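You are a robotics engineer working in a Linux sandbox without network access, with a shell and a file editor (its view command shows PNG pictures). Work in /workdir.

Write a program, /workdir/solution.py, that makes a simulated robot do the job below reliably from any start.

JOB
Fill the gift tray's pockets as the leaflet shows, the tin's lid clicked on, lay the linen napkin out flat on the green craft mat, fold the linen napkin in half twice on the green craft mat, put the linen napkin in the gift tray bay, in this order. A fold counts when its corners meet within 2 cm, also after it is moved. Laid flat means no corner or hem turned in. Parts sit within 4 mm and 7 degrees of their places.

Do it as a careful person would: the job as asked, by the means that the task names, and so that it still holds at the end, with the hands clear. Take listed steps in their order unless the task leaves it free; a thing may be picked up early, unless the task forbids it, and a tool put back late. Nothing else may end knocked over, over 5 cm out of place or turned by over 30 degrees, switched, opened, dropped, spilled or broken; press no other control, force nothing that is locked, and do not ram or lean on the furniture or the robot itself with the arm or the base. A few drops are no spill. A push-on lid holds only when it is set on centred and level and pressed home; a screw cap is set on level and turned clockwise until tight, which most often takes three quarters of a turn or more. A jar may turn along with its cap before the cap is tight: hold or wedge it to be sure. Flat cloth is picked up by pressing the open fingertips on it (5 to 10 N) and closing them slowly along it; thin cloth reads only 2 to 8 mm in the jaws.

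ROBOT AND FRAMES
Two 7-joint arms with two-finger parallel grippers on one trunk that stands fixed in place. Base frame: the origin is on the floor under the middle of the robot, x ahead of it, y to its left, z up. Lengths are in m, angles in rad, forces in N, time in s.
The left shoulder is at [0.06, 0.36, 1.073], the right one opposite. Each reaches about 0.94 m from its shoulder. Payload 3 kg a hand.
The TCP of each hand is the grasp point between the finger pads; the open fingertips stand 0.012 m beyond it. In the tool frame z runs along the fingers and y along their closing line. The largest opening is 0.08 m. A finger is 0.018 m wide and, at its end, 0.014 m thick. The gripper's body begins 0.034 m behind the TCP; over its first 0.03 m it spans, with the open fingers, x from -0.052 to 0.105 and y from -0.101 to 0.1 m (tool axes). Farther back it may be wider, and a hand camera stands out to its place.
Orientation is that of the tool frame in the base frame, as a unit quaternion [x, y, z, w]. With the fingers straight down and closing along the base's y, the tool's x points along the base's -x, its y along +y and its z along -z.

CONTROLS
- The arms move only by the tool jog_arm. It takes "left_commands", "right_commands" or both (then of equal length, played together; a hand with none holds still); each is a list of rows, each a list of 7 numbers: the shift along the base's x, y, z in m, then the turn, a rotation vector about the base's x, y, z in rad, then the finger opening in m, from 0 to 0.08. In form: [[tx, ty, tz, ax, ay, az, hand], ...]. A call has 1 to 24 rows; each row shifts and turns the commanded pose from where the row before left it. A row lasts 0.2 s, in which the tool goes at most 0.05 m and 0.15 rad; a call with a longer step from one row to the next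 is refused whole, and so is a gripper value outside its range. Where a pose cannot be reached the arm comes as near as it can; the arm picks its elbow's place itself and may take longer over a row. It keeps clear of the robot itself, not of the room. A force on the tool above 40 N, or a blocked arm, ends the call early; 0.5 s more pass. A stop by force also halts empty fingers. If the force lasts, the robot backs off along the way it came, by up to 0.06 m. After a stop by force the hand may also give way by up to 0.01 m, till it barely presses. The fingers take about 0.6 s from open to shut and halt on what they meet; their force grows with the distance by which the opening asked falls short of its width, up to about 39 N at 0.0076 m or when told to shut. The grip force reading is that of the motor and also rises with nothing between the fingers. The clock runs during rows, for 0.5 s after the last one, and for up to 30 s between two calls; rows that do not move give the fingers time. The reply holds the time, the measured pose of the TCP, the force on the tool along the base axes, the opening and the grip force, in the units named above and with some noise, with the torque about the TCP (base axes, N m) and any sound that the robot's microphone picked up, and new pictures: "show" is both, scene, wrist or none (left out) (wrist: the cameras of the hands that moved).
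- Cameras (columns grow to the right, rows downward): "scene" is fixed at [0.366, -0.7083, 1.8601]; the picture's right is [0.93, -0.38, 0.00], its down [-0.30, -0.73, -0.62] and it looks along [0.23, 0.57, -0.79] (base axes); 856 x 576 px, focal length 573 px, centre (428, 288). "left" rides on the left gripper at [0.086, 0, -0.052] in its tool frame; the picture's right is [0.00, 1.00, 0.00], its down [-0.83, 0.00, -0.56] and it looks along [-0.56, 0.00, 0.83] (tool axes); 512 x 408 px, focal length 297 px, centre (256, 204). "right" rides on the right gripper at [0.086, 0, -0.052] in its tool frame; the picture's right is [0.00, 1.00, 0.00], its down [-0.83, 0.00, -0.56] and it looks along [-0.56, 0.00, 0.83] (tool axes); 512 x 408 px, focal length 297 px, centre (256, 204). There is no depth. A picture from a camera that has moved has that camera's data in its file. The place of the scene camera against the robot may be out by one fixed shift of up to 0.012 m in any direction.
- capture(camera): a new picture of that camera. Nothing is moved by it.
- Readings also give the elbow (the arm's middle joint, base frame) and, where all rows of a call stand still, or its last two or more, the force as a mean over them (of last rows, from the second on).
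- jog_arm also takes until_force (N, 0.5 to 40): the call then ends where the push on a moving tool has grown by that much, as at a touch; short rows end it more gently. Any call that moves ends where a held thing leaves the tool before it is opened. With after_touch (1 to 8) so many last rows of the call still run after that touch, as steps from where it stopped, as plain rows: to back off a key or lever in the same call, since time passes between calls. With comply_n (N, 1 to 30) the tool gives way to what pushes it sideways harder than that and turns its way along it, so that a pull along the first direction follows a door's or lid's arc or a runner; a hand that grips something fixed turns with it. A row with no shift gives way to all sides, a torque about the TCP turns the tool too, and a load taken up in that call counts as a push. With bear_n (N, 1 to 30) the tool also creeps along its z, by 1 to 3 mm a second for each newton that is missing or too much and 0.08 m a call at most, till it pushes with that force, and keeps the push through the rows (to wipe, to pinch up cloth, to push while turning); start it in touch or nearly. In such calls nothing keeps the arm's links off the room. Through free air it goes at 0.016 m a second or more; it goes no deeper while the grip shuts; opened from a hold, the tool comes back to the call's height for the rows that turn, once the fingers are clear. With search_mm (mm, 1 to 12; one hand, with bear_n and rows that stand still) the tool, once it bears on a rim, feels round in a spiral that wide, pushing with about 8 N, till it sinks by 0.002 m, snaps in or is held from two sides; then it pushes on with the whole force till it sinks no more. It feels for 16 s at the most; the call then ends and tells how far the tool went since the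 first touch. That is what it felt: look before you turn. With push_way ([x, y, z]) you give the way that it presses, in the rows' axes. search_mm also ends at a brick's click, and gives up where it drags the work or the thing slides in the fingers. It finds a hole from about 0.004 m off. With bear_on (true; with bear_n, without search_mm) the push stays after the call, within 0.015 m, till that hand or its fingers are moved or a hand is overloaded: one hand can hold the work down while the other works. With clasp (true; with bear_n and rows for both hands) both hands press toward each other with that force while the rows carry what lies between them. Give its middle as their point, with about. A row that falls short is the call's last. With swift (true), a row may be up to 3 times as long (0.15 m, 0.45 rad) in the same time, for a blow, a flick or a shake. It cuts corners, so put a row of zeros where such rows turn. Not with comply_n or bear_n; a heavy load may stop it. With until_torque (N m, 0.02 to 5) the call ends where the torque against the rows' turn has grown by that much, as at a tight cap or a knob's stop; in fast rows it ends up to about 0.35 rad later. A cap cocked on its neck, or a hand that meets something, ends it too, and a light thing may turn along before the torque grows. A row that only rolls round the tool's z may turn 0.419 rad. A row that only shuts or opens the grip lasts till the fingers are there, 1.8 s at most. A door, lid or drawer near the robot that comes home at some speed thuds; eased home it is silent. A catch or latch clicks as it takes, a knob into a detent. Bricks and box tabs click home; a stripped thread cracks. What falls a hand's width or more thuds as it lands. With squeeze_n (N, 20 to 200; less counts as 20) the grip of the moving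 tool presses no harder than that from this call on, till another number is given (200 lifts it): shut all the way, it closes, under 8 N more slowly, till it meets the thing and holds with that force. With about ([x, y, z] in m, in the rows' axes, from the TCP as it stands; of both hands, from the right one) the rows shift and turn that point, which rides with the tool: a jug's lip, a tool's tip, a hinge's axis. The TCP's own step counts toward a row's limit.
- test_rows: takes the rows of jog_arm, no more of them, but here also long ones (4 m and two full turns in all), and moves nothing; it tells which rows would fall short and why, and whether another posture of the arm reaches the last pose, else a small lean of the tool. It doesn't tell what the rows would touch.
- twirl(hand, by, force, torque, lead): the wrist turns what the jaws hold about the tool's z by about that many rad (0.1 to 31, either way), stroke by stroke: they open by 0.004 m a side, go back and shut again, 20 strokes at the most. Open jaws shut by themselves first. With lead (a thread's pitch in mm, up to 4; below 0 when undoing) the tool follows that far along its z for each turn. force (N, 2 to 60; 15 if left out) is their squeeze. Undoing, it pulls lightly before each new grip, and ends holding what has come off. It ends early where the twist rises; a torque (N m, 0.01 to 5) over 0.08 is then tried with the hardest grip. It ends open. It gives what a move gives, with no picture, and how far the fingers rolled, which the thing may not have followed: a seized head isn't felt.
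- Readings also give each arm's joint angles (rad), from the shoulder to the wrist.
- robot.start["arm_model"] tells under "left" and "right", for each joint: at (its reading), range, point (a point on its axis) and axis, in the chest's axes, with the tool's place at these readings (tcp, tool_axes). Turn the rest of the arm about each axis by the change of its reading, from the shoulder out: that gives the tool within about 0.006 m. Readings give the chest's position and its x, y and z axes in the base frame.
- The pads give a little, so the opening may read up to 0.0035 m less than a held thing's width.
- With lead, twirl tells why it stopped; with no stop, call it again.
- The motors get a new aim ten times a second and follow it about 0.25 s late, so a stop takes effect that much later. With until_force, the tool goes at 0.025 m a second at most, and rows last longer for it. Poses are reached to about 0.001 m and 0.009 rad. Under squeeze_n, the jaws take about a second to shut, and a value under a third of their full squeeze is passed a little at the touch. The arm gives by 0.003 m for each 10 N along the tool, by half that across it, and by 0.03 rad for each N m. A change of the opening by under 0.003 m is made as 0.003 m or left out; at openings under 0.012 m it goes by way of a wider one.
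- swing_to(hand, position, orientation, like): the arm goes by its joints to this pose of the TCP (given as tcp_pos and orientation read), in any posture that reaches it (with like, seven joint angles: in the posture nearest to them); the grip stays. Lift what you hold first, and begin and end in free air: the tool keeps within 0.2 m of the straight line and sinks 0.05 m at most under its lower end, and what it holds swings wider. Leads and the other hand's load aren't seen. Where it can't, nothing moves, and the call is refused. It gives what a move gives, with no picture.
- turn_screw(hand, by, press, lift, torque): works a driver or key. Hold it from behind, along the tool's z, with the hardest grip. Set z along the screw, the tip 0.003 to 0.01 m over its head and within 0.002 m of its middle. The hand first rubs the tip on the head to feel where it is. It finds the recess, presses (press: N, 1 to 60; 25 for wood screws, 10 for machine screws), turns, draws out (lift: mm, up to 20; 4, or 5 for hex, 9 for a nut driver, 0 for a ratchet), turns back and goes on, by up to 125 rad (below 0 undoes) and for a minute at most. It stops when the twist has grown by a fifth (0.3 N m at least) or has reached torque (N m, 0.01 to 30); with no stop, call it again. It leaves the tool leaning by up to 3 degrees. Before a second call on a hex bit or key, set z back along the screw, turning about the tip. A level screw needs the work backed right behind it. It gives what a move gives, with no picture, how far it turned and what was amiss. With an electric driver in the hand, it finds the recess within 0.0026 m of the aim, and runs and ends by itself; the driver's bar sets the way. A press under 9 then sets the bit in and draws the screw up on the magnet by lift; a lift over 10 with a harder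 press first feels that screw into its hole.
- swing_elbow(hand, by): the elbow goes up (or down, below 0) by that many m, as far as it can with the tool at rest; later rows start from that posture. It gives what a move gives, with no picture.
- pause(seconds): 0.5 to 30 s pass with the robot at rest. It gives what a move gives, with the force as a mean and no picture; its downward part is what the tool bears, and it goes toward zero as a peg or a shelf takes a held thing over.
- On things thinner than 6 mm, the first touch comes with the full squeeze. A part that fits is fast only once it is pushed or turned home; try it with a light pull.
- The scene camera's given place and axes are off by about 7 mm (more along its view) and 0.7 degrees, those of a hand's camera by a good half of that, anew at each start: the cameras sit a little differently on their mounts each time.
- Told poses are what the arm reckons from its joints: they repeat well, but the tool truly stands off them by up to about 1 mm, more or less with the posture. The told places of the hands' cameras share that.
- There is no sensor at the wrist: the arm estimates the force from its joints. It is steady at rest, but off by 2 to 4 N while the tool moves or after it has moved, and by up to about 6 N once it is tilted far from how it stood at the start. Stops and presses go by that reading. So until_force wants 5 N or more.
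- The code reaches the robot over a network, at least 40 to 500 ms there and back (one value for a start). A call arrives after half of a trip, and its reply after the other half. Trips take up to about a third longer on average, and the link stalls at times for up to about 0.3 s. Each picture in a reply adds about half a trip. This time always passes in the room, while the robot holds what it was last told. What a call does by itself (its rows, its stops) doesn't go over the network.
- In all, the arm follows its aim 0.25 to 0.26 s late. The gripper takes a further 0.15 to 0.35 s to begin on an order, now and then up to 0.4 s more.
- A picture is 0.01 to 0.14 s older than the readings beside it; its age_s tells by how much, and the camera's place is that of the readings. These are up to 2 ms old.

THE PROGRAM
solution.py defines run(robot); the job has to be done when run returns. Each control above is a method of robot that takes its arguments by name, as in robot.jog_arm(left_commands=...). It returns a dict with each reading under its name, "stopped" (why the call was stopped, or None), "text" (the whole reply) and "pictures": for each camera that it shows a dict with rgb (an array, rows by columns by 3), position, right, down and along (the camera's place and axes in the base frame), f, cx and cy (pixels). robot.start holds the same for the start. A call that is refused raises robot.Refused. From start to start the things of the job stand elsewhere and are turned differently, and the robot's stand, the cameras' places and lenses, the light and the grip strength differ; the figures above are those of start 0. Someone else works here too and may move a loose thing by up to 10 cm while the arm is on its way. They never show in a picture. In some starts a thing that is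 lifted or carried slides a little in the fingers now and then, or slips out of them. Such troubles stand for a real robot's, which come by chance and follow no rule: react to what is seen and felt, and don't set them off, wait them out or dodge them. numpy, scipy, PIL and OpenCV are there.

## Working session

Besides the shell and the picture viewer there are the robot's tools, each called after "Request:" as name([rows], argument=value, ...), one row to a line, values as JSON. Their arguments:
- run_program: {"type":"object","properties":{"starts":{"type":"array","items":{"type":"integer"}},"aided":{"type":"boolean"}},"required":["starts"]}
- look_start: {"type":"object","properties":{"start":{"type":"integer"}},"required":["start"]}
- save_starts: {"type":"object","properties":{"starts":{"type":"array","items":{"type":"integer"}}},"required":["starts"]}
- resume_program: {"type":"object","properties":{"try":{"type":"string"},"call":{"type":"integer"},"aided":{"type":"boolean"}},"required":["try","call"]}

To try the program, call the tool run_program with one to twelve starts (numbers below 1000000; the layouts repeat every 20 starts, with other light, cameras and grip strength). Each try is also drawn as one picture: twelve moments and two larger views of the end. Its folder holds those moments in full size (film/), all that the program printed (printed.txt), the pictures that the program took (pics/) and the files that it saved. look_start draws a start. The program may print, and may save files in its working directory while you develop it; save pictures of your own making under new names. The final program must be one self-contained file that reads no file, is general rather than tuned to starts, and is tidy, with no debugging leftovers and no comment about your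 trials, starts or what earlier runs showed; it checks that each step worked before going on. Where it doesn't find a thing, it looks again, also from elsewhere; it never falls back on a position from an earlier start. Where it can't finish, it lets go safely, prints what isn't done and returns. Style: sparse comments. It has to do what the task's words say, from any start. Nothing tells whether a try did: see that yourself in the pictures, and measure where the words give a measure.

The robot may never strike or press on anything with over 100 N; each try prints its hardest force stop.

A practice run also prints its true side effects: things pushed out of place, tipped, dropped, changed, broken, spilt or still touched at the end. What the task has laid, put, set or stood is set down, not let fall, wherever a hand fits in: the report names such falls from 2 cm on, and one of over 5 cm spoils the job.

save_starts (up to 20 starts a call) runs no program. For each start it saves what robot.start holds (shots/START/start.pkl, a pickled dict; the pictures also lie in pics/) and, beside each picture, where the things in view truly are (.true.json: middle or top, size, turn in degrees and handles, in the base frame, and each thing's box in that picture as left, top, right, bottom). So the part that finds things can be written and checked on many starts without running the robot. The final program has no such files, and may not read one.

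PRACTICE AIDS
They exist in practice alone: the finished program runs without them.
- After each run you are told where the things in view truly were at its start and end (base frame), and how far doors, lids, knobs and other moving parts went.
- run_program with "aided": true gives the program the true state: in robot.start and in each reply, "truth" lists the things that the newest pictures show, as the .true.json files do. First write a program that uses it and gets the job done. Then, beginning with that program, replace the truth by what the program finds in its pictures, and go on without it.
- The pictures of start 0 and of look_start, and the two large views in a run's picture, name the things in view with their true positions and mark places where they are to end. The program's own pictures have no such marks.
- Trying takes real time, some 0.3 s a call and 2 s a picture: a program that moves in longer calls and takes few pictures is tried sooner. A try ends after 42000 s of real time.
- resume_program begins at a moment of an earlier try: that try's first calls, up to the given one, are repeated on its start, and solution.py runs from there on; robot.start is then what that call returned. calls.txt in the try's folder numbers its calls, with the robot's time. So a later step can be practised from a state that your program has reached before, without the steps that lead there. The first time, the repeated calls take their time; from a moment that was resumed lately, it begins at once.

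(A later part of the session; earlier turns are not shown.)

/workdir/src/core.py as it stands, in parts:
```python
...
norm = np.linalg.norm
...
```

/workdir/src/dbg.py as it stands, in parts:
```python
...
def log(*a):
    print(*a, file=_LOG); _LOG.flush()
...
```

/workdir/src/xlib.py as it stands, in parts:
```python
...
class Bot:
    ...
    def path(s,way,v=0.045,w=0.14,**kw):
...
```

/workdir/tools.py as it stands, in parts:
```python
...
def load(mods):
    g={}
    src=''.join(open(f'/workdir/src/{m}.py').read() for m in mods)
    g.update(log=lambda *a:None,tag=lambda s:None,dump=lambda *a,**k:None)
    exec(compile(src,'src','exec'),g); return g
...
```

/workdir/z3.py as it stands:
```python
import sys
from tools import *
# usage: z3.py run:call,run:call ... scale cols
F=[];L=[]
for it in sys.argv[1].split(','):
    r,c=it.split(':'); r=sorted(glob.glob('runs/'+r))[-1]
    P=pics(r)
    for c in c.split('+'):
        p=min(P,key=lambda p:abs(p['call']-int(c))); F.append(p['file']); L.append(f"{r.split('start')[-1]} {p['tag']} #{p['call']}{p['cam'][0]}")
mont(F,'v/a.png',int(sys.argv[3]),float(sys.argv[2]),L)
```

```bash
cd /workdir; ls runs | head -60 | tr '\n' ' '; echo; ls runs/050* runs/049* | head -40 | tr '\n' ' '; echo; for n in 30 31 32 33 34 35 36 37 38 39 40 41 42 43 44 45 46 47 48 49 50; do echo -n "$n: "; cat runs/0$n*/printed.txt 2>/dev/null | grep -o 'o1:[0-9]*[+-]' | tr '\n' ' '; echo; done; sed -n 140,286p src/core.py
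```

```text
002_start5 003_start12 003_start5 004_start0 004_start1 004_start10 004_start12 004_start13 004_start15 004_start2 004_start3 004_start5 004_start6 004_start7 004_start8 005_start1 005_start11 005_start12 005_start14 005_start16 005_start19 005_start2 005_start4 005_start5 005_start6 005_start7 005_start9 006_start6 007_start6 008_start6 009_start0 009_start1 009_start11 009_start12 009_start14 009_start19 009_start2 009_start4 009_start5 009_start6 009_start7 009_start9 010_start0 010_start1 010_start11 010_start12 010_start14 010_start19 010_start2 010_start4 010_start5 010_start6 010_start7 010_start9 011_start12 012_start0 012_start1 012_start11 012_start12 012_start14 
runs/049_start28: calls.txt film film.png log.txt pics pics.jsonl printed.txt solution.py  runs/050_start28: calls.txt film film.png log.txt pics pics.jsonl printed.txt solution.py 
30: 
31: 
32: 
33: 
34: 
35: 
36: 
37: 
38: o1:21- o1:41- o1:8+ o1:7- o1:37- o1:39- o1:24- o1:29- o1:39- o1:7- o1:17- 
39: o1:32+ o1:7+ o1:8+ o1:9+ o1:6+ o1:6+ o1:6+ 
40: 
41: 
42: 
43: 
44: 
45: 
46: 
47: 
48: 
49: 
50: 
        p = np.asarray(pixels, np.float32)
        grid = p.reshape(-1, p.shape[-2], 2)
        out = cv2.remap(image, grid[..., 0], grid[..., 1], cv2.INTER_LINEAR, borderValue=0)
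        return out.reshape(p.shape[:-1] + image.shape[2:])


class Chart:
    """A level raster over the bench: columns run along x, rows along y."""

    def __init__(self, middle, half, step):
        self.step = step
        self.origin = np.asarray(middle, float)[:2] - half
        n = np.round(2 * np.broadcast_to(half, 2) / step).astype(int) + 1
        self.xy = self.origin + step * np.stack(np.meshgrid(np.arange(n[0]), np.arange(n[1])), -1)

    def draw(self, view, image, z):
        points = np.concatenate([self.xy, np.full(self.xy.shape[:2] + (1,), z)], -1)
        return view.sample(image, view.project(points))

    def world(self, cells):
        return self.origin + self.step * np.asarray(cells, float)

    def cell(self, xy):
        return (np.asarray(xy, float) - self.origin) / self.step


# ---------------------------------------------------------------- the robot

class Rig:
    """Both arms, moved through absolute poses."""

    def __init__(self, robot):
        self.robot = robot
        self.state = dict(robot.start)
        self.grip = {h: OPEN for h in HANDS}
        self.mount = {h: np.zeros(6) for h in HANDS}
        self.heard = ""
        dbg_init(self)  #DBG
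        self.aim = {h: (self.pos(h), self.rot(h)) for h in HANDS}

    def call(self, control, **arguments):
        try:
            reply = getattr(self.robot, control)(**arguments)
        except self.robot.Refused as refusal:
            raise Trouble(f"{control} was refused: {refusal}") from refusal
        self.state.update(reply)
        self.heard += "".join(line for line in reply["text"].lower().splitlines() if "sound" in line or "heard" in line)
        dbg_call(self, control, arguments, reply)  #DBG
        return reply

    def pos(self, hand):
        return np.array(self.state[hand + "_tcp_pos"], float)

    def rot(self, hand):
        return Rot.from_quat(self.state[hand + "_orientation"])

    def force(self, hand):
        return np.array(self.state[hand + "_contact_force"], float)

    def width(self, hand):
        return float(self.state[hand + "_grip_width"])

    def joints(self, hand):
        return np.array(self.state[hand + "_joint angles"], float)

    def yaw(self, hand):
        """The hand's yaw, unwrapped the way its last joint stands."""
        y = self.rot(hand).apply([0, 1, 0])
        rough = radial(hand, self.pos(hand)) + self.joints(hand)[6] * (1 if hand == "left" else -1)
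        return rough + wrap(bearing(y) - np.pi / 2 - rough)

    def look(self, hand):
        return View(self.call("capture", camera=hand)["pictures"][hand], self.mount[hand], self.width(hand))

    def play(self, rows, **options):
        """Sends rows in as many calls as needed; returns why they stopped, or None."""
        for first in range(0, len(next(iter(rows.values()))), 24):
            batch = {h: np.array(r[first:first + 24], float) for h, r in rows.items()}
            stopped = self.call("jog_arm", **{h + "_commands": r.tolist() for h, r in batch.items()}, **options)["stopped"]
            for h, r in batch.items():
                pos, rot = self.aim[h]
                for row in r:
                    pos, rot = pos + row[:3], Rot.from_rotvec(row[3:6]) * rot
                self.aim[h], self.grip[h] = (pos, rot), float(r[-1, 6])
                if not stopped and (norm(pos - self.pos(h)) > 0.014 or (rot * self.rot(h).inv()).magnitude() > 0.12):
                    stopped = "fell short"
                    log("FELL SHORT", h, pos)  #DBG
            if stopped:
                self.aim.update({h: (self.pos(h), self.rot(h)) for h in rows})
                return stopped
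        return None

    def settle(self, *hands):
        """At rest in free air, the measured pose is the commanded one."""
        self.aim.update({h: (self.pos(h), self.rot(h)) for h in hands})

    def travel(self, *stations, pace=0.048, **options):
        """Each station maps hands to (position, orientation, opening); None keeps a value."""
        hands = [h for h in HANDS if any(h in s for s in stations)]
        now = dict(self.aim)
        rows = {h: [] for h in hands}
        for station in stations:
            steps = {}
            for h in hands:
                pos, rot, grip = (*station.get(h, ()), None, None, None)[:3]
                pos = now[h][0] if pos is None else np.asarray(pos, float)
                rot = now[h][1] if rot is None else rot
                if grip is not None:
                    self.grip[h] = float(np.clip(grip, 0.0, OPEN))
                steps[h] = np.r_[pos - now[h][0], (rot * now[h][1].inv()).as_rotvec()]
                now[h] = pos, rot
            need = max(max(norm(s[:3]) / station.get("pace", pace), norm(s[3:]) / 0.145) for s in steps.values())
            n = max(int(np.ceil(need)), station.get("rows", 1))
            for h in hands:
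                rows[h] += [np.r_[steps[h] / n, self.grip[h]]] * n
        return self.play(rows, **options)

    def route(self, hand, pos, yaw, lean=None, grip=None):
        """Stations of a straight move in which the wrist turns the way its joint allows."""
        start, pos, yaw0 = self.pos(hand), np.asarray(pos, float), self.yaw(hand)
        goal = reaching(hand, pos, upright(yaw)) if lean is None else upright(yaw, lean)
        tilt0 = (upright(yaw0).inv() * self.rot(hand)).as_rotvec()
        tilt1 = (upright(yaw).inv() * goal).as_rotvec()
        n = int(np.ceil(abs(yaw - yaw0) / 1.4)) or 1
        return [{hand: (start + t * (pos - start),
                        upright(yaw0 + t * (yaw - yaw0)) * Rot.from_rotvec(tilt0 + t * (tilt1 - tilt0)), grip)}
                for t in np.arange(1, n + 1) / n]

    def untwist(self, hand):
        """High above the bench, brings the arm back to its plain posture if it has left it."""
        q = self.joints(hand)
        if self.pos(hand)[2] > 1.0 and max(abs(q[2]), abs(q[4]) / 1.5) > 0.7:
            try:
                self.call("swing_to", hand=hand, position=self.aim[hand][0].tolist(), orientation=self.aim[hand][1].as_quat().tolist(),
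                          like=[radial(hand, self.pos(hand)) * (-1 if hand == "left" else 1), 0.0, 0.0, q[3], 0.0, q[5], q[6]])
            except Trouble:
                log("REFUSED swing")  #DBG
                return
            self.settle(hand)

    def go(self, hand, pos=None, rot=None, grip=None, **options):
        return self.travel({hand: (pos, rot, grip)}, **options)


def viewpoint(camera, yaw, lean):
    """Where the TCP is when the hand's camera is at this place."""
    return np.asarray(camera, float) - upright(yaw, lean).apply(CAMERA_AT)
```

```bash
cd /workdir; cat > an29.py <<'E'
import sys,re,glob,numpy as np
for r in sorted(sum([glob.glob('runs/'+x) for x in sys.argv[1].split(',')],[])):
    try: L=open(r+'/log.txt').read().splitlines()
    except: continue
    tag='';blk=[];flat=None;last=None
    for l in L:
        if l.startswith('## '):
            tag=l[3:]
            if tag=='F1': blk=[];flat=last
        m=re.search(r'pic left (\[\[.*\]\])',l)
        if m: last=np.array(eval(m[1]))
        if tag=='F1': blk.append(l)
        if l.startswith('GAPS o1 ') and blk:
            try:
                i=[k for k,x in enumerate(blk) if 'squeeze_n' in x][0]
                P=lambda x:[np.array(eval(y)) for y in re.findall(r'[LR] (\[.*?\])',x)]
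                pl,pr=P(blk[i]); g=[int(float(x)*1e4) for x in re.findall(r'g(0\.\d+)',blk[i])]
                j=[k for k,x in enumerate(blk) if x.startswith('DRAW')]
                j=j[0]+1 if j else None
                hl,hr=P(blk[j]); c=np.array(eval(re.search(r'(\[\[.*\]\])',blk[j+1])[1]))
                left=c[:,1]>c[:,1].mean()
                ml,mr=flat[left].mean(0),flat[~left].mean(0)
                mm=lambda x:np.round(np.array(x)*1000).astype(int).tolist()
                near=flat[:,0]<flat[:,0].mean()
                o=lambda s:[c[s&near][0],c[s&~near][0]]
                print(r[5:].replace('_start','/'),l.split()[2:4],g,'pinchL',mm((pl-ml)[:2]),'R',mm((pr-mr)[:2]),'W',mm(np.linalg.norm((pl-pr)[:2])),'hangL n/f',[mm(x-hl) for x in o(left)],'R',[mm(x-hr) for x in o(~left)])
            except Exception as e: print(r,l.split()[2:4],'?',e)
            blk=[]
E
python3 an29.py '039*,051*,053*' | sed 's/, /,/g'; for n in 25 26 27 28 29 30 31 32 33 34 35 36 37; do echo -n "$n: "; cat runs/0$n*/printed.txt 2>/dev/null | tr '\n' ' ' | cut -c1-300; echo; done
```

```text
runs/039_start23 ['32','True'] ? list indices must be integers or slices,not NoneType
runs/039_start24 ['7','True'] ? list indices must be integers or slices,not NoneType
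runs/039_start26 ['8','True'] ? list indices must be integers or slices,not NoneType
runs/039_start26 ['9','True'] ? list indices must be integers or slices,not NoneType
runs/039_start28 ['6','True'] ? list indices must be integers or slices,not NoneType
runs/039_start28 ['6','True'] ? list indices must be integers or slices,not NoneType
runs/039_start33 ['6','True'] ? list indices must be integers or slices,not NoneType
051/40 ['4','True'] [20,20] pinchL [5,-17] R [4,16] W 301 hangL n/f [[-11,19,-163],[10,15,-165]] R [[-17,-10,-163],[13,-19,-160]]
051/43 ['39','False'] [21,20] pinchL [7,-17] R [2,21] W 298 hangL n/f [[4,14,-165],[11,11,-165]] R [[-29,-7,-152],[25,-28,-149]]
051/44 ['6','True'] [23,23] pinchL [2,-18] R [0,18] W 299 hangL n/f [[-11,21,-161],[5,16,-165]] R [[-8,-13,-166],[22,-18,-164]]
051/45 ['8','True'] [22,23] pinchL [3,-15] R [1,17] W 304 hangL n/f [[5,15,-164],[4,12,-165]] R [[-10,-12,-165],[13,-17,-165]]
051/49 ['6','False'] [23,20] pinchL [7,-18] R [5,15] W 300 hangL n/f [[-6,19,-164],[11,16,-165]] R [[-1,-12,-165],[14,-17,-163]]
051/50 ['9','True'] [25,23] pinchL [5,-15] R [3,17] W 301 hangL n/f [[-18,16,-161],[7,11,-165]] R [[12,-9,-160],[32,-17,-158]]
051/51 ['7','True'] [21,21] pinchL [3,-17] R [4,16] W 302 hangL n/f [[-8,19,-161],[6,15,-165]] R [[-11,-10,-165],[8,-16,-164]]
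051/54 ['7','True'] [33,22] pinchL [6,-17] R [2,17] W 303 hangL n/f [[-16,19,-163],[-4,13,-164]] R [[-16,-13,-164],[7,-19,-164]]
053/60 ['13','False'] [23,23] pinchL [7,-17] R [1,17] W 301 hangL n/f [[-22,8,-176],[8,21,-147]] R [[-4,-19,-164],[11,-11,-165]]
053/60 ['3','True'] [23,23] pinchL [8,-18] R [2,17] W 299 hangL n/f [[-9,18,-163],[17,20,-164]] R [[-16,-13,-165],[0,-16,-164]]
053/61 ['6','True'] [25,22] pinchL [5,-15] R [3,16] W 301 hangL n/f [[-12,17,-162],[0,15,-165]] R [[-6,-12,-165],[9,-19,-164]]
053/63 ['19','False'] [21,23] pinchL [8,-19] R [2,19] W 296 hangL n/f [[-10,23,-154],[19,-2,-145]] R [[13,-7,-162],[32,-13,-158]]
053/64 ['23','False'] [19,23] pinchL [9,-20] R [4,12] W 301 hangL n/f [[-6,25,-160],[3,16,-142]] R [[-6,-6,-164],[3,-6,-164]]
053/64 ['10','True'] [23,23] pinchL [4,-18] R [6,16] W 297 hangL n/f [[-10,15,-156],[17,18,-162]] R [[-12,-18,-165],[8,-16,-163]]
053/65 ['8','True'] [20,20] pinchL [8,-15] R [1,16] W 305 hangL n/f [[8,11,-163],[21,7,-162]] R [[-1,-15,-164],[-1,-16,-164]]
053/66 ['33','False'] [20,26] pinchL [10,-16] R [3,12] W 302 hangL n/f [[-15,10,-180],[8,23,-145]] R [[-6,-16,-165],[6,-10,-165]]
053/68 ['18','False'] [19,22] pinchL [7,-18] R [2,15] W 301 hangL n/f [[-22,8,-174],[10,21,-146]] R [[-1,-16,-165],[0,-11,-164]]
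053/69 ['8','True'] [32,22] pinchL [10,-21] R [-1,15] W 299 hangL n/f [[-10,22,-164],[-3,16,-161]] R [[-8,-13,-165],[4,-20,-165]]
053/70 ['33','False'] [34,23] pinchL [9,-13] R [1,17] W 302 hangL n/f [[1,1,-182],[3,18,-148]] R [[-8,-20,-157],[10,-13,-162]]
053/71 ['11','False'] [53,21] pinchL [7,-15] R [0,18] W 302 hangL n/f [[-6,18,-162],[6,13,-166]] R [[-1,-14,-164],[7,-20,-164]]
053/71 ['7','True'] [37,25] pinchL [7,-18] R [4,15] W 299 hangL n/f [[-7,16,-164],[10,16,-166]] R [[-9,-16,-163],[8,-19,-162]]
053/73 ['9','True'] [23,23] pinchL [5,-17] R [2,21] W 296 hangL n/f [[-19,14,-158],[6,15,-165]] R [[31,-8,-158],[42,-15,-155]]
053/74 ['6','True'] [22,19] pinchL [7,-16] R [2,16] W 302 hangL n/f [[-4,17,-163],[-1,12,-165]] R [[-10,-12,-163],[3,-19,-162]]
25: stroke 312 z1; 317 z1; 319 z1; 320 z1; 

26: diag 312 z1; 295 z1; 290 z1; 286 z1; 

27: along 312 z1; 316 z1; 299 z1; 299 z1; 

28: whip 312 z1; 121 z7; 61 z1; 67 z1; 

29: 0.274 0 0 [(None, 0.8, 0.3, 0.187), (None, 0.3, 0.1, 0.192), (None, 0.7, 0.2, 0.214)] [-1.45 -0.56  2.17  2.85  1.68  0.46 -0.9 ] 0.274 90 0 [(None, 0.2, 0.4, 0.187), (None, 0.7, 0.2, 0.192), (None, 1.0, 0.2, 0.214)] [-1.48 -0.55  2.18  2.85  1.68  0.44 -2.48] 0.23 0 0 [('fell short', 31.4, 0.1, 0.1

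30: prep the tray was not found 

31: ! a move ended early: stopped in row 3 (right hand): the held thing left the tool; the commanded pose is now the measured one tin a move ended early: stopped in row 3 (right hand): the held thing left the tool; 

32: ! tin the tin has moved; ! tin the tin has moved; ! tin the tin has moved; ! tin the tin has moved; tin the tin could not be put in its place ! tin the tin has moved; ! tin the tin has moved; ! tin the tin has moved; ! tin the tin has moved; tin the tin could not be put in its place ! tin the tin ha

33: filled filled filled filled 

34: ['top', 0.025, 20] top 0.045 0.0018 h [112, 217, 259, 311] w0.0018 d25 h [13, 247, 291, 414] w0.0018 d23 h [-16, 254, 312, 429] r [38, 88] yaw-21 w0.0018 d24 0.35 ['top', 0.012, 20] top 0.045 0.0016 h [129, 203, 273, 317] w0.0016 d11 h [4, 261, 296, 413] w0.0016 d13 h [-14, 283, 316, 446] r [65, 77]

35: r18/14 l18/12 ??.?r18/14 l16/13 ...?!B d corner came free; =0.16 r18/16 l18/14 ..B21/10 u85 =0.49 END o the napkin could not be laid flat r16/17 l16/5 .?.?r16/13 l16/13 ?...!B d corner came free; =0.18 !tip right  napkin hangs free; =0.15 END o the napkin could not be laid flat r0/15 r0/14 r0/13 r0/

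36: ~tin ~tin ~matchbox ~matchbox ~vial ~vial filled r18/22 l18/18 .B18/16 u85 =0.95 =1.00 @220 corner o1 [20, 30] h17 o1b [19, 40] h17 o2 [57, 66] h32 o2b [58, 66] h28 o3 [40, 44] h32 ! lid en the fingers; END lid the tray was not found r19/25 l23/45 .?....r19/27 l19/18 .B19/15 u85 =0.98 =0.99 @161 edg

37: r18/22 l16/15 .??.?r23/21 l18/16 ..???r18/22 l18/18 .?..?..B18/28 u-183 =0.80 =0.81 =0.80 =0.80 END o the napkin could not be laid flat r16/6 l0/16 l16/19 ?..B16/15 u-197 =0.98 =1.00 @116 o1 [6, 8] h13 o1b [6, 7] h13 80/5/6: 37 35 33 33 w32; 80/5/3: 36 35 31 30 w40; 80/5/13: 35 34 32 32 w32; pre [10
```

```bash
cd /workdir; grep -H "GAPS o[23]" runs/051*/log.txt runs/053*/log.txt | sed 's/runs.//; s/_start/\//; s/.log.txt:GAPS//; s/, /,/g'; grep -H "SHAPE o2 \|SHAPE o3" runs/053*/log.txt | sed 's/runs.//; s/_start/\//; s/.log.txt:SHAPE//; s/, /,/g; s/ open.*//'
```

```text
051/40 o2 14 True [[0,3,3],[-10,0,-2],[4,-2,-1],[4,-1,0]] 16
051/40 o2b 14 True [[1,3,2],[-10,0,-2],[4,-2,-1],[4,-1,0]] 17
051/40 o3 10 True [[0,0,1],[-6,2,-2],[4,-2,-1],[4,-1,0]] 25
051/44 o2 16 True [[2,3,4],[-11,1,-2],[3,-2,-1],[5,-3,1]] 17
051/44 o2b 16 True [[3,3,4],[-11,1,-2],[3,-2,-1],[5,-3,1]] 17
051/44 o3 15 True [[1,1,4],[-9,4,-3],[3,-3,-2],[5,-2,0]] 26
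051/45 o2 12 True [[3,1,2],[-9,0,-2],[2,-1,-2],[3,-1,1]] 15
051/45 o2b 12 True [[3,1,2],[-8,1,-2],[2,-1,-2],[4,-1,1]] 15
051/45 o3 9 True [[2,0,2],[-6,1,-2],[2,-1,-2],[3,-1,2]] 22
051/49 o2 19 True [[0,4,2],[-12,0,-1],[7,-3,-1],[5,0,1]] 20
051/49 o2b 19 True [[1,4,2],[-12,0,-1],[7,-3,-1],[5,0,1]] 19
051/49 o3 17 True [[0,1,1],[-10,2,-2],[7,-3,-2],[4,-1,1]] 28
051/50 o2 20 True [[4,5,2],[-13,2,-2],[4,-4,-2],[7,-3,1]] 18
051/50 o2b 19 True [[4,4,2],[-14,3,-2],[3,-4,-2],[5,-3,1]] 18
051/50 o3 16 True [[3,-1,2],[-9,5,-2],[2,-3,-2],[5,-3,1]] 24
051/51 o2 15 True [[4,4,2],[-10,0,-1],[1,-4,0],[5,-1,1]] 21
051/51 o2b 15 True [[5,3,2],[-10,1,-1],[1,-4,0],[5,-1,1]] 21
051/51 o3 10 True [[2,1,1],[-6,3,-2],[0,-2,-1],[3,-1,0]] 22
051/54 o2 17 True [[3,-3,0],[5,-1,1],[2,3,1],[-12,1,-1]] 18
051/54 o2b 17 True [[2,-2,0],[5,0,1],[3,2,1],[-12,1,-1]] 18
051/54 o3 12 True [[3,-2,0],[5,-1,1],[1,0,1],[-7,2,-2]] 24
053/60 o2 12 True [[-6,-3,0],[1,-3,0],[5,2,0],[1,5,1]] 17
053/60 o2b 12 True [[-6,-3,0],[1,-3,0],[5,2,0],[1,4,1]] 17
053/60 o3 5 True [[-3,2,0],[1,0,0],[2,-1,0],[-1,-1,2]] 17
053/61 o2 13 True [[2,3,1],[4,-3,1],[1,-3,0],[-9,3,0]] 17
053/61 o2b 13 True [[2,3,1],[4,-2,1],[1,-3,0],[-9,2,0]] 17
053/61 o3 11 True [[1,1,1],[4,-2,0],[2,-2,-1],[-6,3,-1]] 22
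053/64 o2 13 True [[6,2,2],[3,2,3],[-7,-1,-2],[-1,-3,-2]] 17
053/64 o2b 13 True [[6,2,2],[3,2,3],[-7,-1,-2],[-1,-4,-2]] 17
053/64 o3 12 True [[3,-2,2],[3,-4,3],[-4,4,-3],[-1,1,-3]] 19
053/65 o2 15 True [[2,6,0],[3,2,0],[1,-9,0],[-8,-1,0]] 17
053/65 o2b 15 True [[3,7,0],[3,3,0],[0,-9,0],[-8,-1,0]] 18
053/65 o3 9 True [[2,3,1],[4,1,0],[1,-6,0],[-5,1,-1]] 24
053/69 o2 17 True [[-2,10,2],[-5,-5,-2],[5,-6,-2],[2,2,3]] 19
053/69 o2b 19 True [[-2,10,2],[-5,-5,-3],[5,-7,-3],[1,2,2]] 19
053/69 o3 11 True [[-3,3,2],[-5,0,-2],[6,-2,-2],[2,0,2]] 27
053/71 o2 17 True [[-12,2,0],[4,-1,0],[5,-2,0],[3,1,0]] 18
053/71 o2b 16 True [[-11,2,0],[4,-1,0],[5,-2,0],[3,1,0]] 18
053/71 o3 12 True [[-7,5,0],[4,0,0],[1,-3,1],[0,-1,1]] 19
053/73 o2 13 True [[3,6,2],[-6,0,-2],[3,-7,-1],[1,1,0]] 17
053/73 o2b 13 True [[3,6,2],[-7,1,-2],[2,-7,-1],[1,1,0]] 17
053/73 o3 8 True [[0,1,2],[-3,4,-2],[1,-5,-2],[2,1,1]] 25
053/74 o2 19 True [[3,3,2],[-12,2,-1],[4,-3,-1],[7,-1,0]] 18
053/74 o2b 18 True [[3,3,2],[-12,3,-1],[4,-4,-1],[6,-2,0]] 18
053/74 o3 18 True [[2,-1,2],[-11,5,-1],[3,-2,-1],[6,-2,0]] 28
053/60 o2 [168,170,171,170] skew 4 dent 3.5 blunt [1,2,4,1] area 0.257 at [22,43]
053/60 o3 [168,165,172,176] skew 7 dent 4.9 blunt [2,1,4,3] area 0.259 at [47,-257]
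053/60 o3 [168,167,172,173] skew 5 dent 2.5 blunt [2,0,4,2] area 0.257 at [47,-252]
053/61 o2 [168,172,168,169] skew 6 dent 2.5 blunt [3,4,3,0] area 0.254 at [88,51]
053/61 o3 [164,171,173,172] skew 6 dent 11.4 blunt [9,3,2,13] area 0.255 at [-11,-263]
053/61 o3 [165,169,172,174] skew 9 dent 5.1 blunt [6,3,4,4] area 0.256 at [-15,-252]
053/64 o2 [167,168,168,171] skew 2 dent 5.2 blunt [1,1,3,2] area 0.253 at [45,50]
053/64 o3 [168,165,177,173] skew 0 dent 6.5 blunt [3,3,8,4] area 0.259 at [49,-257]
053/65 o2 [168,175,173,165] skew 6 dent 4.0 blunt [1,3,2,1] area 0.258 at [103,49]
053/65 o3 [165,166,174,175] skew 15 dent 4.3 blunt [2,1,2,3] area 0.257 at [7,-260]
053/65 o3 [166,169,173,171] skew 10 dent 3.7 blunt [4,2,2,1] area 0.256 at [2,-255]
053/69 o2 [163,171,177,173] skew 5 dent 7.4 blunt [1,8,4,1] area 0.261 at [88,55]
053/69 o3 [165,166,170,175] skew 13 dent 9.8 blunt [7,1,1,11] area 0.253 at [40,-261]
053/69 o3 [166,166,170,176] skew 13 dent 7.4 blunt [7,1,2,9] area 0.255 at [39,-254]
053/71 o2 [166,168,167,172] skew 2 dent 4.1 blunt [2,2,5,1] area 0.252 at [43,55]
053/71 o3 [166,163,173,176] skew 4 dent 5.2 blunt [1,2,6,5] area 0.255 at [47,-262]
053/71 o3 [166,164,174,174] skew 2 dent 4.9 blunt [1,2,7,2] area 0.255 at [44,-254]
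053/73 o2 [166,170,173,169] skew 2 dent 4.4 blunt [2,5,2,1] area 0.256 at [100,17]
053/73 o3 [167,165,170,174] skew 7 dent 5.5 blunt [7,2,3,6] area 0.253 at [0,-261]
053/74 o2 [164,170,170,171] skew 1 dent 5.1 blunt [2,1,4,1] area 0.255 at [103,56]
053/74 o3 [163,170,174,173] skew 4 dent 9.7 blunt [13,1,5,10] area 0.255 at [56,-257]
053/74 o3 [166,166,173,175] skew 4 dent 7.6 blunt [10,3,7,3] area 0.254 at [54,-252]
```

```bash
cd /workdir; grep -n "stopped" runs/053_start65/log.txt | sed 's/ q\[[^]]*\]//g' | cut -c1-330; n=$(grep -n "58\.[0-9] N\|58 N" runs/053_start65/log.txt | head -1 | cut -d: -f1); sed -n "$((n-22)),$((n+8))p" runs/053_start65/log.txt | cut -c1-300
```

```text
57:34 t52.7 w166 jog {'until_force': 12} R [0.4271, -0.1914, 0.7828] F[-0.5, 1.6, -1.0] g0.0509 37.2N stopped in row 10 (right hand): the force on the tool changed by as much as was asked; the commanded pose now lies on the row's line, as far along as the tool got
88:50 t71.5 w254 jog {'until_force': 12} R [0.4949, -0.1916, 0.7819] F[-1.0, 0.9, 2.9] g0.052 35.6N stopped in row 10 (right hand): the force on the tool changed by as much as was asked; the commanded pose now lies on the row's line, as far along as the tool got
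120:66 t90.1 w344 jog {'until_force': 12} R [0.4267, -0.1908, 0.7996] F[0.2, 0.2, 1.9] g0.0558 36.9N stopped in row 7 (right hand): the force on the tool changed by as much as was asked; the commanded pose now lies on the row's line, as far along as the tool got
122:67 t92.1 w362 jog {'until_force': 25} R [0.4267, -0.1913, 0.7981] F[0.6, 1.2, 2.3] g0.0558 37.1N heard: snap stopped in row 7 (right hand): the force on the tool changed by as much as was asked; the commanded pose now lies on the row's line, as far along as the tool got
130:72 t99.4 w392 jog {'until_force': 32} R [0.4264, -0.1908, 0.807] F[-2.1, 0.1, 5.6] g0.0 25.4N stopped in row 12 (right hand): the force on the tool changed by as much as was asked; the commanded pose now lies on the row's line, as far along as the tool got
157:86 t115.7 w454 jog {'until_force': 12} R [0.4948, -0.1911, 0.8001] F[-0.4, -0.4, 2.2] g0.0427 36.9N stopped in row 14 (right hand): the force on the tool changed by as much as was asked; the commanded pose now lies on the row's line, as far along as the tool got
188:102 t135.2 w522 jog {'until_force': 12} R [0.324, -0.1931, 0.7877] F[0.4, 0.2, 0.4] g0.0526 18.4N stopped in row 10 (right hand): the force on the tool changed by as much as was asked; the commanded pose now lies on the row's line, as far along as the tool got
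219:118 t155.8 w607 jog {'until_force': 12} R [0.3664, -0.1915, 0.7866] F[-1.5, 0.5, 1.9] g0.0263 36.6N stops so far: 1, the hardest at 40 N stopped in row 10 (right hand): the force on the tool passed its limit at 40 N (the readings are from after the stop); the commanded pose is now the measured one
507:338 t505.2 w3692 jog  L [0.7451, 0.4464, 1.1011] F[-5.1, 1.6, -2.4] g0.0018 36.7N R [0.7363, 0.1461, 1.1005] F[4.1, 1.4, -1.1] g0.0018 37.0N stops so far: 2, the hardest at 58 N stopped in row 2 (left hand): the force on the tool passed its limit at 58 N (the readings are from after the stop); the commanded pose is now the m
508:TROUBLE lay a move ended early: stopped in row 2 (left hand): the force on the tool passed its limit at 58 N (the readings are from after the stop); the commanded pose is now the measured one
509:339 t505.9 w3697 jog  R [0.7336, 0.1475, 1.1015] F[-1.5, -0.4, 0.4] g0.0292 3.6N stops so far: 3, the hardest at 58 N stopped in row 1 (left hand): the force on the tool passed its limit at 40 N (the readings are from after the stop); the commanded pose is now the measured one
510:340 t510.2 w3730 jog  R [0.3994, -0.398, 1.0189] F[0.8, 0.6, 0.7] g0.0497 0.0N stops so far: 4, the hardest at 58 N stopped in row 14 (left hand): the force on the tool passed its limit at 40 N (the readings are from after the stop); the commanded pose is now the measured one
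CORNER yaw -123.0 B [14, -31, -276] D [58, -25, -318] ('err', [1, -1, -2], 168, -1)
323 t480.2 w3456 jog  R [0.488, 0.1437, 1.1418] F[-0.2, -0.9, -0.3] g0.0301 0.0N q[0.41, 0.67, 0.16, 1.66, 1.83, 2.03, 0.96] stops so far: 1, the hardest at 40 N
324 pic right [[0.51, 0.182, 0.964], [0.533, 0.161, 1.088], [0.472, 0.154, 1.414], [0.5, 0.14, 1.133]] 0.09 1.421
325 t481.9 w3471 jog {'squeeze_n': 200} R [0.498, 0.1518, 1.1425] F[-1.5, -2.3, -0.8] g0.0018 36.9N q[0.42, 0.71, 0.17, 1.6, 1.84, 2.02, 0.98] stops so far: 1, the hardest at 40 N
TAKE right 133.0 0.0018 13
326 pic right [[0.51, 0.181, 0.964], [0.54, 0.157, 1.089], [0.473, 0.154, 1.414], [0.503, 0.147, 1.132]] 0.09 1.421
WOUND -1.0 242.4491627348129
## lay
untwist 85.94366926962348
327 t487.5 w3530 jog  L [0.4858, 0.1683, 1.3918] F[1.0, 2.4, 1.0] g0.0018 37.1N q[0.01, -0.13, 0.36, 1.35, 0.06, 1.92, 1.48] stops so far: 1, the hardest at 40 N
328 t488.6 w3544 jog  L [0.4854, 0.1682, 1.3892] F[-0.1, 0.7, 0.2] g0.0018 36.9N q[-0.02, -0.14, 0.38, 1.38, 0.07, 1.9, 1.87] stops so far: 1, the hardest at 40 N
329 t492.4 w3580 jog  L [0.4819, 0.3351, 1.2007] F[-0.3, 1.7, -0.2] g0.0018 37.0N q[-0.16, -0.42, 0.08, 2.17, 0.3, 1.44, 1.37] R [0.4834, 0.0661, 1.2007] F[-1.1, 1.3, 1.0] g0.0018 36.9N q[0.76, 0.1, -0.06, 1.62, 0.27, 1.4, 1.56] stops so far: 1, the hardest at 40 N
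330 t493.6 w3590 jog  L [0.4821, 0.3381, 1.2005] F[-0.4, 1.3, -0.4] g0.0018 37.5N q[-0.16, -0.41, 0.08, 2.17, 0.3, 1.45, 1.36] R [0.483, 0.0631, 1.2005] F[0.5, 0.6, 2.1] g0.0018 36.7N q[0.76, 0.1, -0.06, 1.62, 0.27, 1.41, 1.56] stops so far: 1, the hardest at 40 N
331 t494.8 w3600 jog  L [0.4825, 0.3407, 1.2004] F[-0.2, 0.8, -0.3] g0.0018 36.9N q[-0.17, -0.41, 0.07, 2.17, 0.29, 1.45, 1.36] R [0.4837, 0.06, 1.2002] F[-0.4, 1.5, 1.1] g0.0018 37.2N q[0.75, 0.1, -0.06, 1.63, 0.27, 1.41, 1.55] stops so far: 1, the hardest at 40 N
332 t496.0 w3609 jog  L [0.4825, 0.3438, 1.2] F[-0.8, 0.5, -0.7] g0.0018 37.4N q[-0.17, -0.41, 0.07, 2.17, 0.29, 1.45, 1.35] R [0.4831, 0.057, 1.2008] F[0.1, 1.4, 0.6] g0.0018 37.3N q[0.75, 0.09, -0.06, 1.64, 0.27, 1.41, 1.55] stops so far: 1, the hardest at 40 N
333 t497.2 w3619 jog  L [0.4826, 0.3466, 1.2002] F[-0.6, 0.4, 0.2] g0.0018 37.2N q[-0.17, -0.41, 0.07, 2.17, 0.29, 1.45, 1.35] R [0.483, 0.0544, 1.2005] F[-0.3, 1.4, 1.3] g0.0018 37.0N q[0.75, 0.08, -0.06, 1.65, 0.27, 1.41, 1.55] stops so far: 1, the hardest at 40 N
334 t498.4 w3629 jog  L [0.4824, 0.3494, 1.1999] F[-0.4, -0.9, -0.2] g0.0018 36.9N q[-0.17, -0.41, 0.06, 2.17, 0.29, 1.45, 1.34] R [0.4828, 0.0514, 1.2004] F[-0.3, 3.9, 0.8] g0.0018 37.1N q[0.75, 0.08, -0.06, 1.66, 0.27, 1.41, 1.54] stops so far: 1, the hardest at 40 N
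335 t499.6 w3638 jog  L [0.482, 0.3514, 1.2005] F[-0.6, -4.2, -0.6] g0.0018 37.2N q[-0.17, -0.41, 0.06, 2.16, 0.29, 1.45, 1.34] R [0.4824, 0.0497, 1.2009] F[0.4, 6.8, 1.3] g0.0018 36.5N q[0.74, 0.07, -0.06, 1.67, 0.27, 1.41, 1.54] stops so far: 1, the hardest at 40 N
PULLS [-0.35  0.35  0.45  0.5   2.4   5.5 ] 0.30800000000000005
DRAW [[0.408, 0.169], [0.398, 0.169], [0.358, 0.169], [0.318, 0.169], [0.192, 0.169], [0.067, 0.169], [0.032, 0.169]]
336 t504.2 w3681 jog  L [0.7466, 0.4439, 1.1076] F[-17.2, -1.8, -3.2] g0.0018 37.4N q[-0.21, 0.49, 0.02, 1.3, 0.25, 1.42, 1.22] R [0.7384, 0.1478, 1.1098] F[-1.8, 0.4, 0.9] g0.0018 37.0N q[0.65, 0.77, -0.08, 1.0, 0.44, 0.9, 1.28] stops so far: 1, the hardest at 40 N
337 pic left [[0.751, 0.119, 0.79], [0.749, 0.434, 0.789], [0.749, 0.461, 1.108], [0.739, 0.139, 1.119]] 0.14 1.122
338 t505.2 w3692 jog  L [0.7451, 0.4464, 1.1011] F[-5.1, 1.6, -2.4] g0.0018 36.7N q[-0.21, 0.47, 0.02, 1.35, 0.25, 1.38, 1.21] R [0.7363, 0.1461, 1.1005] F[4.1, 1.4, -1.1] g0.0018 37.0N q[0.64, 0.77, -0.08, 1.02, 0.43, 0.91, 1.29] stops so far: 2, the hardest at 58 N stopped in row 2 (left hand): th
TROUBLE lay a move ended early: stopped in row 2 (left hand): the force on the tool passed its limit at 58 N (the readings are from after the stop); the commanded pose is now the measured one
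339 t505.9 w3697 jog  R [0.7336, 0.1475, 1.1015] F[-1.5, -0.4, 0.4] g0.0292 3.6N q[0.65, 0.76, -0.08, 1.03, 0.44, 0.9, 1.28] stops so far: 3, the hardest at 58 N stopped in row 1 (left hand): the force on the tool passed its limit at 40 N (the readings are from after the stop); the commanded pose is
340 t510.2 w3730 jog  R [0.3994, -0.398, 1.0189] F[0.8, 0.6, 0.7] g0.0497 0.0N q[0.19, -0.62, -0.31, 2.77, -0.21, 0.97, -0.26] stops so far: 4, the hardest at 58 N stopped in row 14 (left hand): the force on the tool passed its limit at 40 N (the readings are from after the stop); the commanded pose
341 t512.6 w3753 jog  L [0.4994, 0.545, 1.1091] F[0.0, 1.3, 0.1] g0.0018 36.8N q[-0.33, -0.23, -0.06, 2.23, -0.04, 1.16, -0.05] stops so far: 4, the hardest at 58 N
342 t513.6 w3760 jog  R [0.3992, -0.4009, 1.0201] F[0.7, 0.9, 0.7] g0.0497 0.0N q[0.18, -0.62, -0.3, 2.77, -0.21, 0.97, -0.25] stops so far: 4, the hardest at 58 N
343 t515.2 w3769 jog  L [0.5004, 0.5425, 1.2552] F[1.1, 1.7, -0.9] g0.0018 37.1N q[-0.33, -0.24, -0.05, 1.86, -0.04, 1.54, 0.04] stops so far: 4, the hardest at 58 N
344 t517.1 w3785 jog  L [0.5934, 0.3242, 1.2055] F[0.0, 1.9, -1.0] g0.0018 37.0N q[-0.1, -0.08, 0.17, 1.81, -0.01, 1.42, 0.02] stops so far: 4, the hardest at 58 N
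345 t520.4 w3810 jog  L [0.5331, 0.3248, 0.7895] F[0.7, 1.8, 1.0] g0.0018 37.0N q[-0.05, 0.38, 0.1, 2.45, -0.2, 0.34, 0.17] stops so far: 4, the hardest at 58 N
```

```bash
cd /workdir; python3 - <<'E'
import glob,re
for r in sorted(glob.glob('runs/05[13]*')+glob.glob('runs/039*')):
    L=open(r+'/log.txt').read().splitlines(); tag=''
    mat=[l for l in L if l.startswith('mat ')]
    for i,l in enumerate(L):
        if l.startswith('## '): tag=l[3:]
        if l.startswith('untwist'): u=float(l.split()[1])
        if tag=='lay' and l.startswith('DRAW'):
            x=L[i+1]; print(r[5:],mat[0][4:22] if mat else '',int(u),re.findall(r'[LR] \[.*?\] F\[.*?\]',x))
E
python3 z3.py '053_start65:337' 1 1; cp v/a.png v/b.png; ls runs/053_start65/film; python3 - <<'E'
import json
d=json.load(open('/workdir/shots/5/pics/000_scene.true.json')) if __import__('os').path.exists('/workdir/shots/5/pics/000_scene.true.json') else None
print([ (t['name'],t.get('centre'),t.get('size')) for t in (d if isinstance(d,list) else d.get('things',[]))] if d else None)
E
```

```text
051_start40 [0.6855 0.399 ] 0. 85 ['L [0.8559, 0.4216, 1.1081] F[-2.3, -2.2, 1.4]', 'R [0.8435, 0.1159, 1.1079] F[-0.9, 0.3, -3.3]']
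051_start43 [0.6855 0.5475] 0. 85 ['L [0.7807, 0.4891, 1.1071] F[-0.7, -1.9, 0.6]', 'R [0.7699, 0.2148, 1.1094] F[-4.3, 2.0, -0.1]']
051_start43 [0.6855 0.5475] 0. -164 ['L [0.7831, 0.4942, 1.1091] F[-1.0, -1.1, 0.4]', 'R [0.7734, 0.2132, 1.1089] F[-4.7, 1.7, -0.2]']
051_start44 [0.6345 0.2985] 0. 85 ['L [0.8413, 0.3472, 1.1063] F[-1.6, -0.3, 0.2]', 'R [0.8305, 0.0401, 1.109] F[-1.1, 2.0, -0.2]']
051_start45 [0.5355 0.3975] 0. -178 ['L [0.7435, 0.4393, 1.1084] F[-0.7, -4.1, -1.0]', 'R [0.7349, 0.1464, 1.1094] F[-1.5, 3.8, -0.1]']
051_start48 [0.6873 0.3465] 0. 85 ['L [0.8678, 0.3704, 1.1081] F[0.6, -0.4, 1.1]', 'R [0.8613, 0.083, 1.1088] F[-6.3, -0.5, 1.1]']
051_start49 [0.5858 0.3482] 0. 85 ['L [0.7906, 0.3969, 1.1077] F[0.9, 0.3, -2.6]', 'R [0.7844, 0.0946, 1.1096] F[-1.8, -0.7, 1.3]']
051_start50 [0.5835 0.4995] 0. 85 ['L [0.7619, 0.5104, 1.1091] F[0.8, -3.0, 0.3]', 'R [0.754, 0.2343, 1.1092] F[-1.5, 2.9, 0.5]']
051_start50 [0.5835 0.4995] 0. 85 ['L [0.7727, 0.5306, 1.1089] F[-1.7, 0.0, 0.5]', 'R [0.7602, 0.2247, 1.1089] F[-1.9, 1.8, 0.6]']
051_start51 [0.6375 0.3975] 0. 85 ['L [0.8419, 0.4432, 1.1076] F[-0.3, -0.7, -0.4]', 'R [0.8302, 0.1383, 1.1093] F[2.6, -2.7, -2.7]']
051_start53 [0.5355 0.549 ] 0. 85 ['L [0.7256, 0.5686, 1.11] F[-0.9, -2.7, 0.1]', 'R [0.7156, 0.2829, 1.1081] F[2.3, 3.7, -1.6]']
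051_start54 [0.5865 0.399 ] 0. -178 ['L [0.7959, 0.4346, 1.1093] F[-0.6, -1.2, -1.1]', 'R [0.7831, 0.1486, 1.1091] F[-2.9, 3.8, 0.3]']
051_start54 [0.5865 0.399 ] 0. -178 ['L [0.7933, 0.4413, 1.1095] F[-0.8, 0.5, -0.9]', 'R [0.7829, 0.1409, 1.1097] F[-2.5, 0.0, -0.2]']
053_start60 [0.687  0.3975] 0. 85 ['L [0.8517, 0.4174, 1.109] F[0.3, 1.2, -0.4]', 'R [0.8387, 0.1166, 1.1096] F[0.0, -3.1, 1.3]']
053_start60 [0.687  0.3975] 0. 85 ['L [0.8538, 0.4204, 1.1091] F[-0.1, 1.3, 2.2]', 'R [0.8432, 0.1173, 1.1088] F[-0.5, -3.7, 0.0]']
053_start61 [0.534  0.2985] 0. 85 ['L [0.7393, 0.343, 1.1105] F[0.9, 1.1, -0.4]', 'R [0.7308, 0.045, 1.109] F[-3.3, -1.0, -0.2]']
053_start63 [0.6855 0.5475] 0. -164 ['L [0.7827, 0.4958, 1.109] F[-0.2, 1.1, 1.0]', 'R [0.7732, 0.2148, 1.1092] F[-0.5, -0.2, -1.3]']
053_start63 [0.6855 0.5475] 0. 85 ['L [0.7888, 0.5091, 1.1108] F[0.1, -1.5, -0.1]', 'R [0.7765, 0.2087, 1.1097] F[-1.1, -1.5, -2.9]']
053_start63 [0.6855 0.5475] 0. 85 ['L [0.7878, 0.5115, 1.1094] F[-0.7, -1.3, 1.0]', 'R [0.7762, 0.2063, 1.1094] F[0.0, 1.5, -3.9]']
053_start63 [0.6855 0.5475] 0. -164 ['L [0.7875, 0.5049, 1.1076] F[1.2, -0.2, -0.7]', 'R [0.7777, 0.2118, 1.1096] F[0.0, -0.9, -3.3]']
053_start64 [0.6375 0.294 ] 0. -198 ['L [0.8452, 0.3345, 1.1076] F[-1.0, 2.2, 0.7]', 'R [0.8339, 0.0398, 1.109] F[0.0, -0.3, 0.2]']
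053_start64 [0.6375 0.294 ] 0. 85 ['L [0.8455, 0.3335, 1.1077] F[0.3, 1.2, 0.8]', 'R [0.8344, 0.0395, 1.1087] F[-0.1, 0.6, 0.7]']
053_start65 [0.5385 0.4005] 0. 85 ['L [0.7466, 0.4439, 1.1076] F[-17.2, -1.8, -3.2]', 'R [0.7384, 0.1478, 1.1098] F[-1.8, 0.4, 0.9]']
053_start65 [0.5385 0.4005] 0. -177 ['L [0.7478, 0.4348, 1.1086] F[-0.8, 1.3, 0.3]', 'R [0.7346, 0.1532, 1.1101] F[-2.4, 1.2, 0.7]']
053_start66 [0.534 0.348] 0.0  -187 ['L [0.7413, 0.3893, 1.1069] F[-1.0, 0.9, -0.3]', 'R [0.7326, 0.1016, 1.1093] F[1.2, 4.2, 2.6]']
053_start68 [0.6855 0.3495] 0. 85 ['L [0.8687, 0.3683, 1.1076] F[2.9, -1.3, -0.1]', 'R [0.8565, 0.0925, 1.1086] F[-1.1, 0.8, 2.3]']
053_start68 [0.6855 0.3495] 0. 85 ['L [0.8725, 0.3835, 1.1081] F[4.1, -1.3, 0.8]', 'R [0.8596, 0.078, 1.1099] F[-0.6, -1.0, 0.3]']
053_start69 [0.5865 0.3495] 0. -187 ['L [0.7961, 0.3881, 1.1083] F[2.1, -4.0, -1.2]', 'R [0.7855, 0.1024, 1.1087] F[3.9, 2.7, -2.0]']
053_start69 [0.5865 0.3495] 0. 85 ['L [0.795, 0.3935, 1.1087] F[1.6, -1.8, 0.8]', 'R [0.7841, 0.094, 1.1095] F[2.0, -1.2, 0.0]']
053_start70 [0.585  0.4995] 0. 85 ['L [0.7696, 0.5176, 1.1063] F[1.5, -3.8, -0.5]', 'R [0.7613, 0.2367, 1.11] F[-5.4, 5.5, -2.4]']
053_start70 [0.585  0.4995] 0. -161 ['L [0.7701, 0.5169, 1.1095] F[0.8, -4.7, -0.7]', 'R [0.7583, 0.2345, 1.1092] F[-2.8, 6.9, 0.7]']
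053_start70 [0.585  0.4995] 0. -161 ['L [0.7627, 0.5105, 1.109] F[2.0, -1.7, -0.7]', 'R [0.7558, 0.2331, 1.1096] F[-2.1, 2.8, -0.3]']
053_start71 [0.6375 0.4005] 0. 85 ['L [0.8379, 0.4428, 1.1079] F[-0.2, 0.7, -1.8]', 'R [0.8255, 0.1373, 1.1089] F[-0.6, 0.0, 2.1]']
053_start71 [0.6375 0.4005] 0. -180 ['L [0.8323, 0.4278, 1.1081] F[-1.0, -0.1, -1.8]', 'R [0.8215, 0.1467, 1.1099] F[-0.7, 0.0, 3.5]']
053_start73 [0.5355 0.5475] 0. 85 ['L [0.7247, 0.5708, 1.1083] F[-0.5, 0.9, -0.4]', 'R [0.7178, 0.2796, 1.1102] F[-1.1, 0.6, 2.1]']
053_start73 [0.5355 0.5475] 0. 85 ['L [0.7257, 0.5745, 1.1089] F[0.2, -0.6, -0.2]', 'R [0.7163, 0.2762, 1.1099] F[-1.8, 2.2, -0.8]']
053_start74 [0.5835 0.3975] 0. -177 ['L [0.789, 0.4301, 1.107] F[0.6, -2.7, -0.7]', 'R [0.7829, 0.1591, 1.1098] F[4.4, -0.1, 0.2]']
00_0s.png
01_41s.png
02_67s.png
03_105s.png
04_135s.png
05_199s.png
06_256s.png
07_353s.png
08_437s.png
09_602s.png
10_706s.png
11_814s.png
[('votive cup', [0.483, -0.305, 0.757], [0.053, 0.053, 0.034]), ('candle tin', [0.415, -0.437, 0.76], [0.052, 0.052, 0.04]), ('sealed scent vial', [0.609, -0.315, 0.771], [0.027, 0.027, 0.062]), ('matchbox', [0.604, -0.382, 0.758], [0.053, 0.015, 0.036]), ('votive candle', [0.589, -0.201, 0.765], [0.044, 0.044, 0.05]), ('tin lid', [0.332, -0.335, 0.746], [0.057, 0.057, 0.012]), ('linen napkin', [0.626, -0.015, 0.762], None), ('green craft mat', None, [0.58, 0.53]), ('gift tray bay', None, [0.216, 0.212]), ('wooden gift tray', [0.415, -0.08, 0.754], [0.304, 0.226, 0.028]), ('gift set leaflet', [0.776, -0.26, 0.883], [0.42, 0.145, 0.287])]
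```

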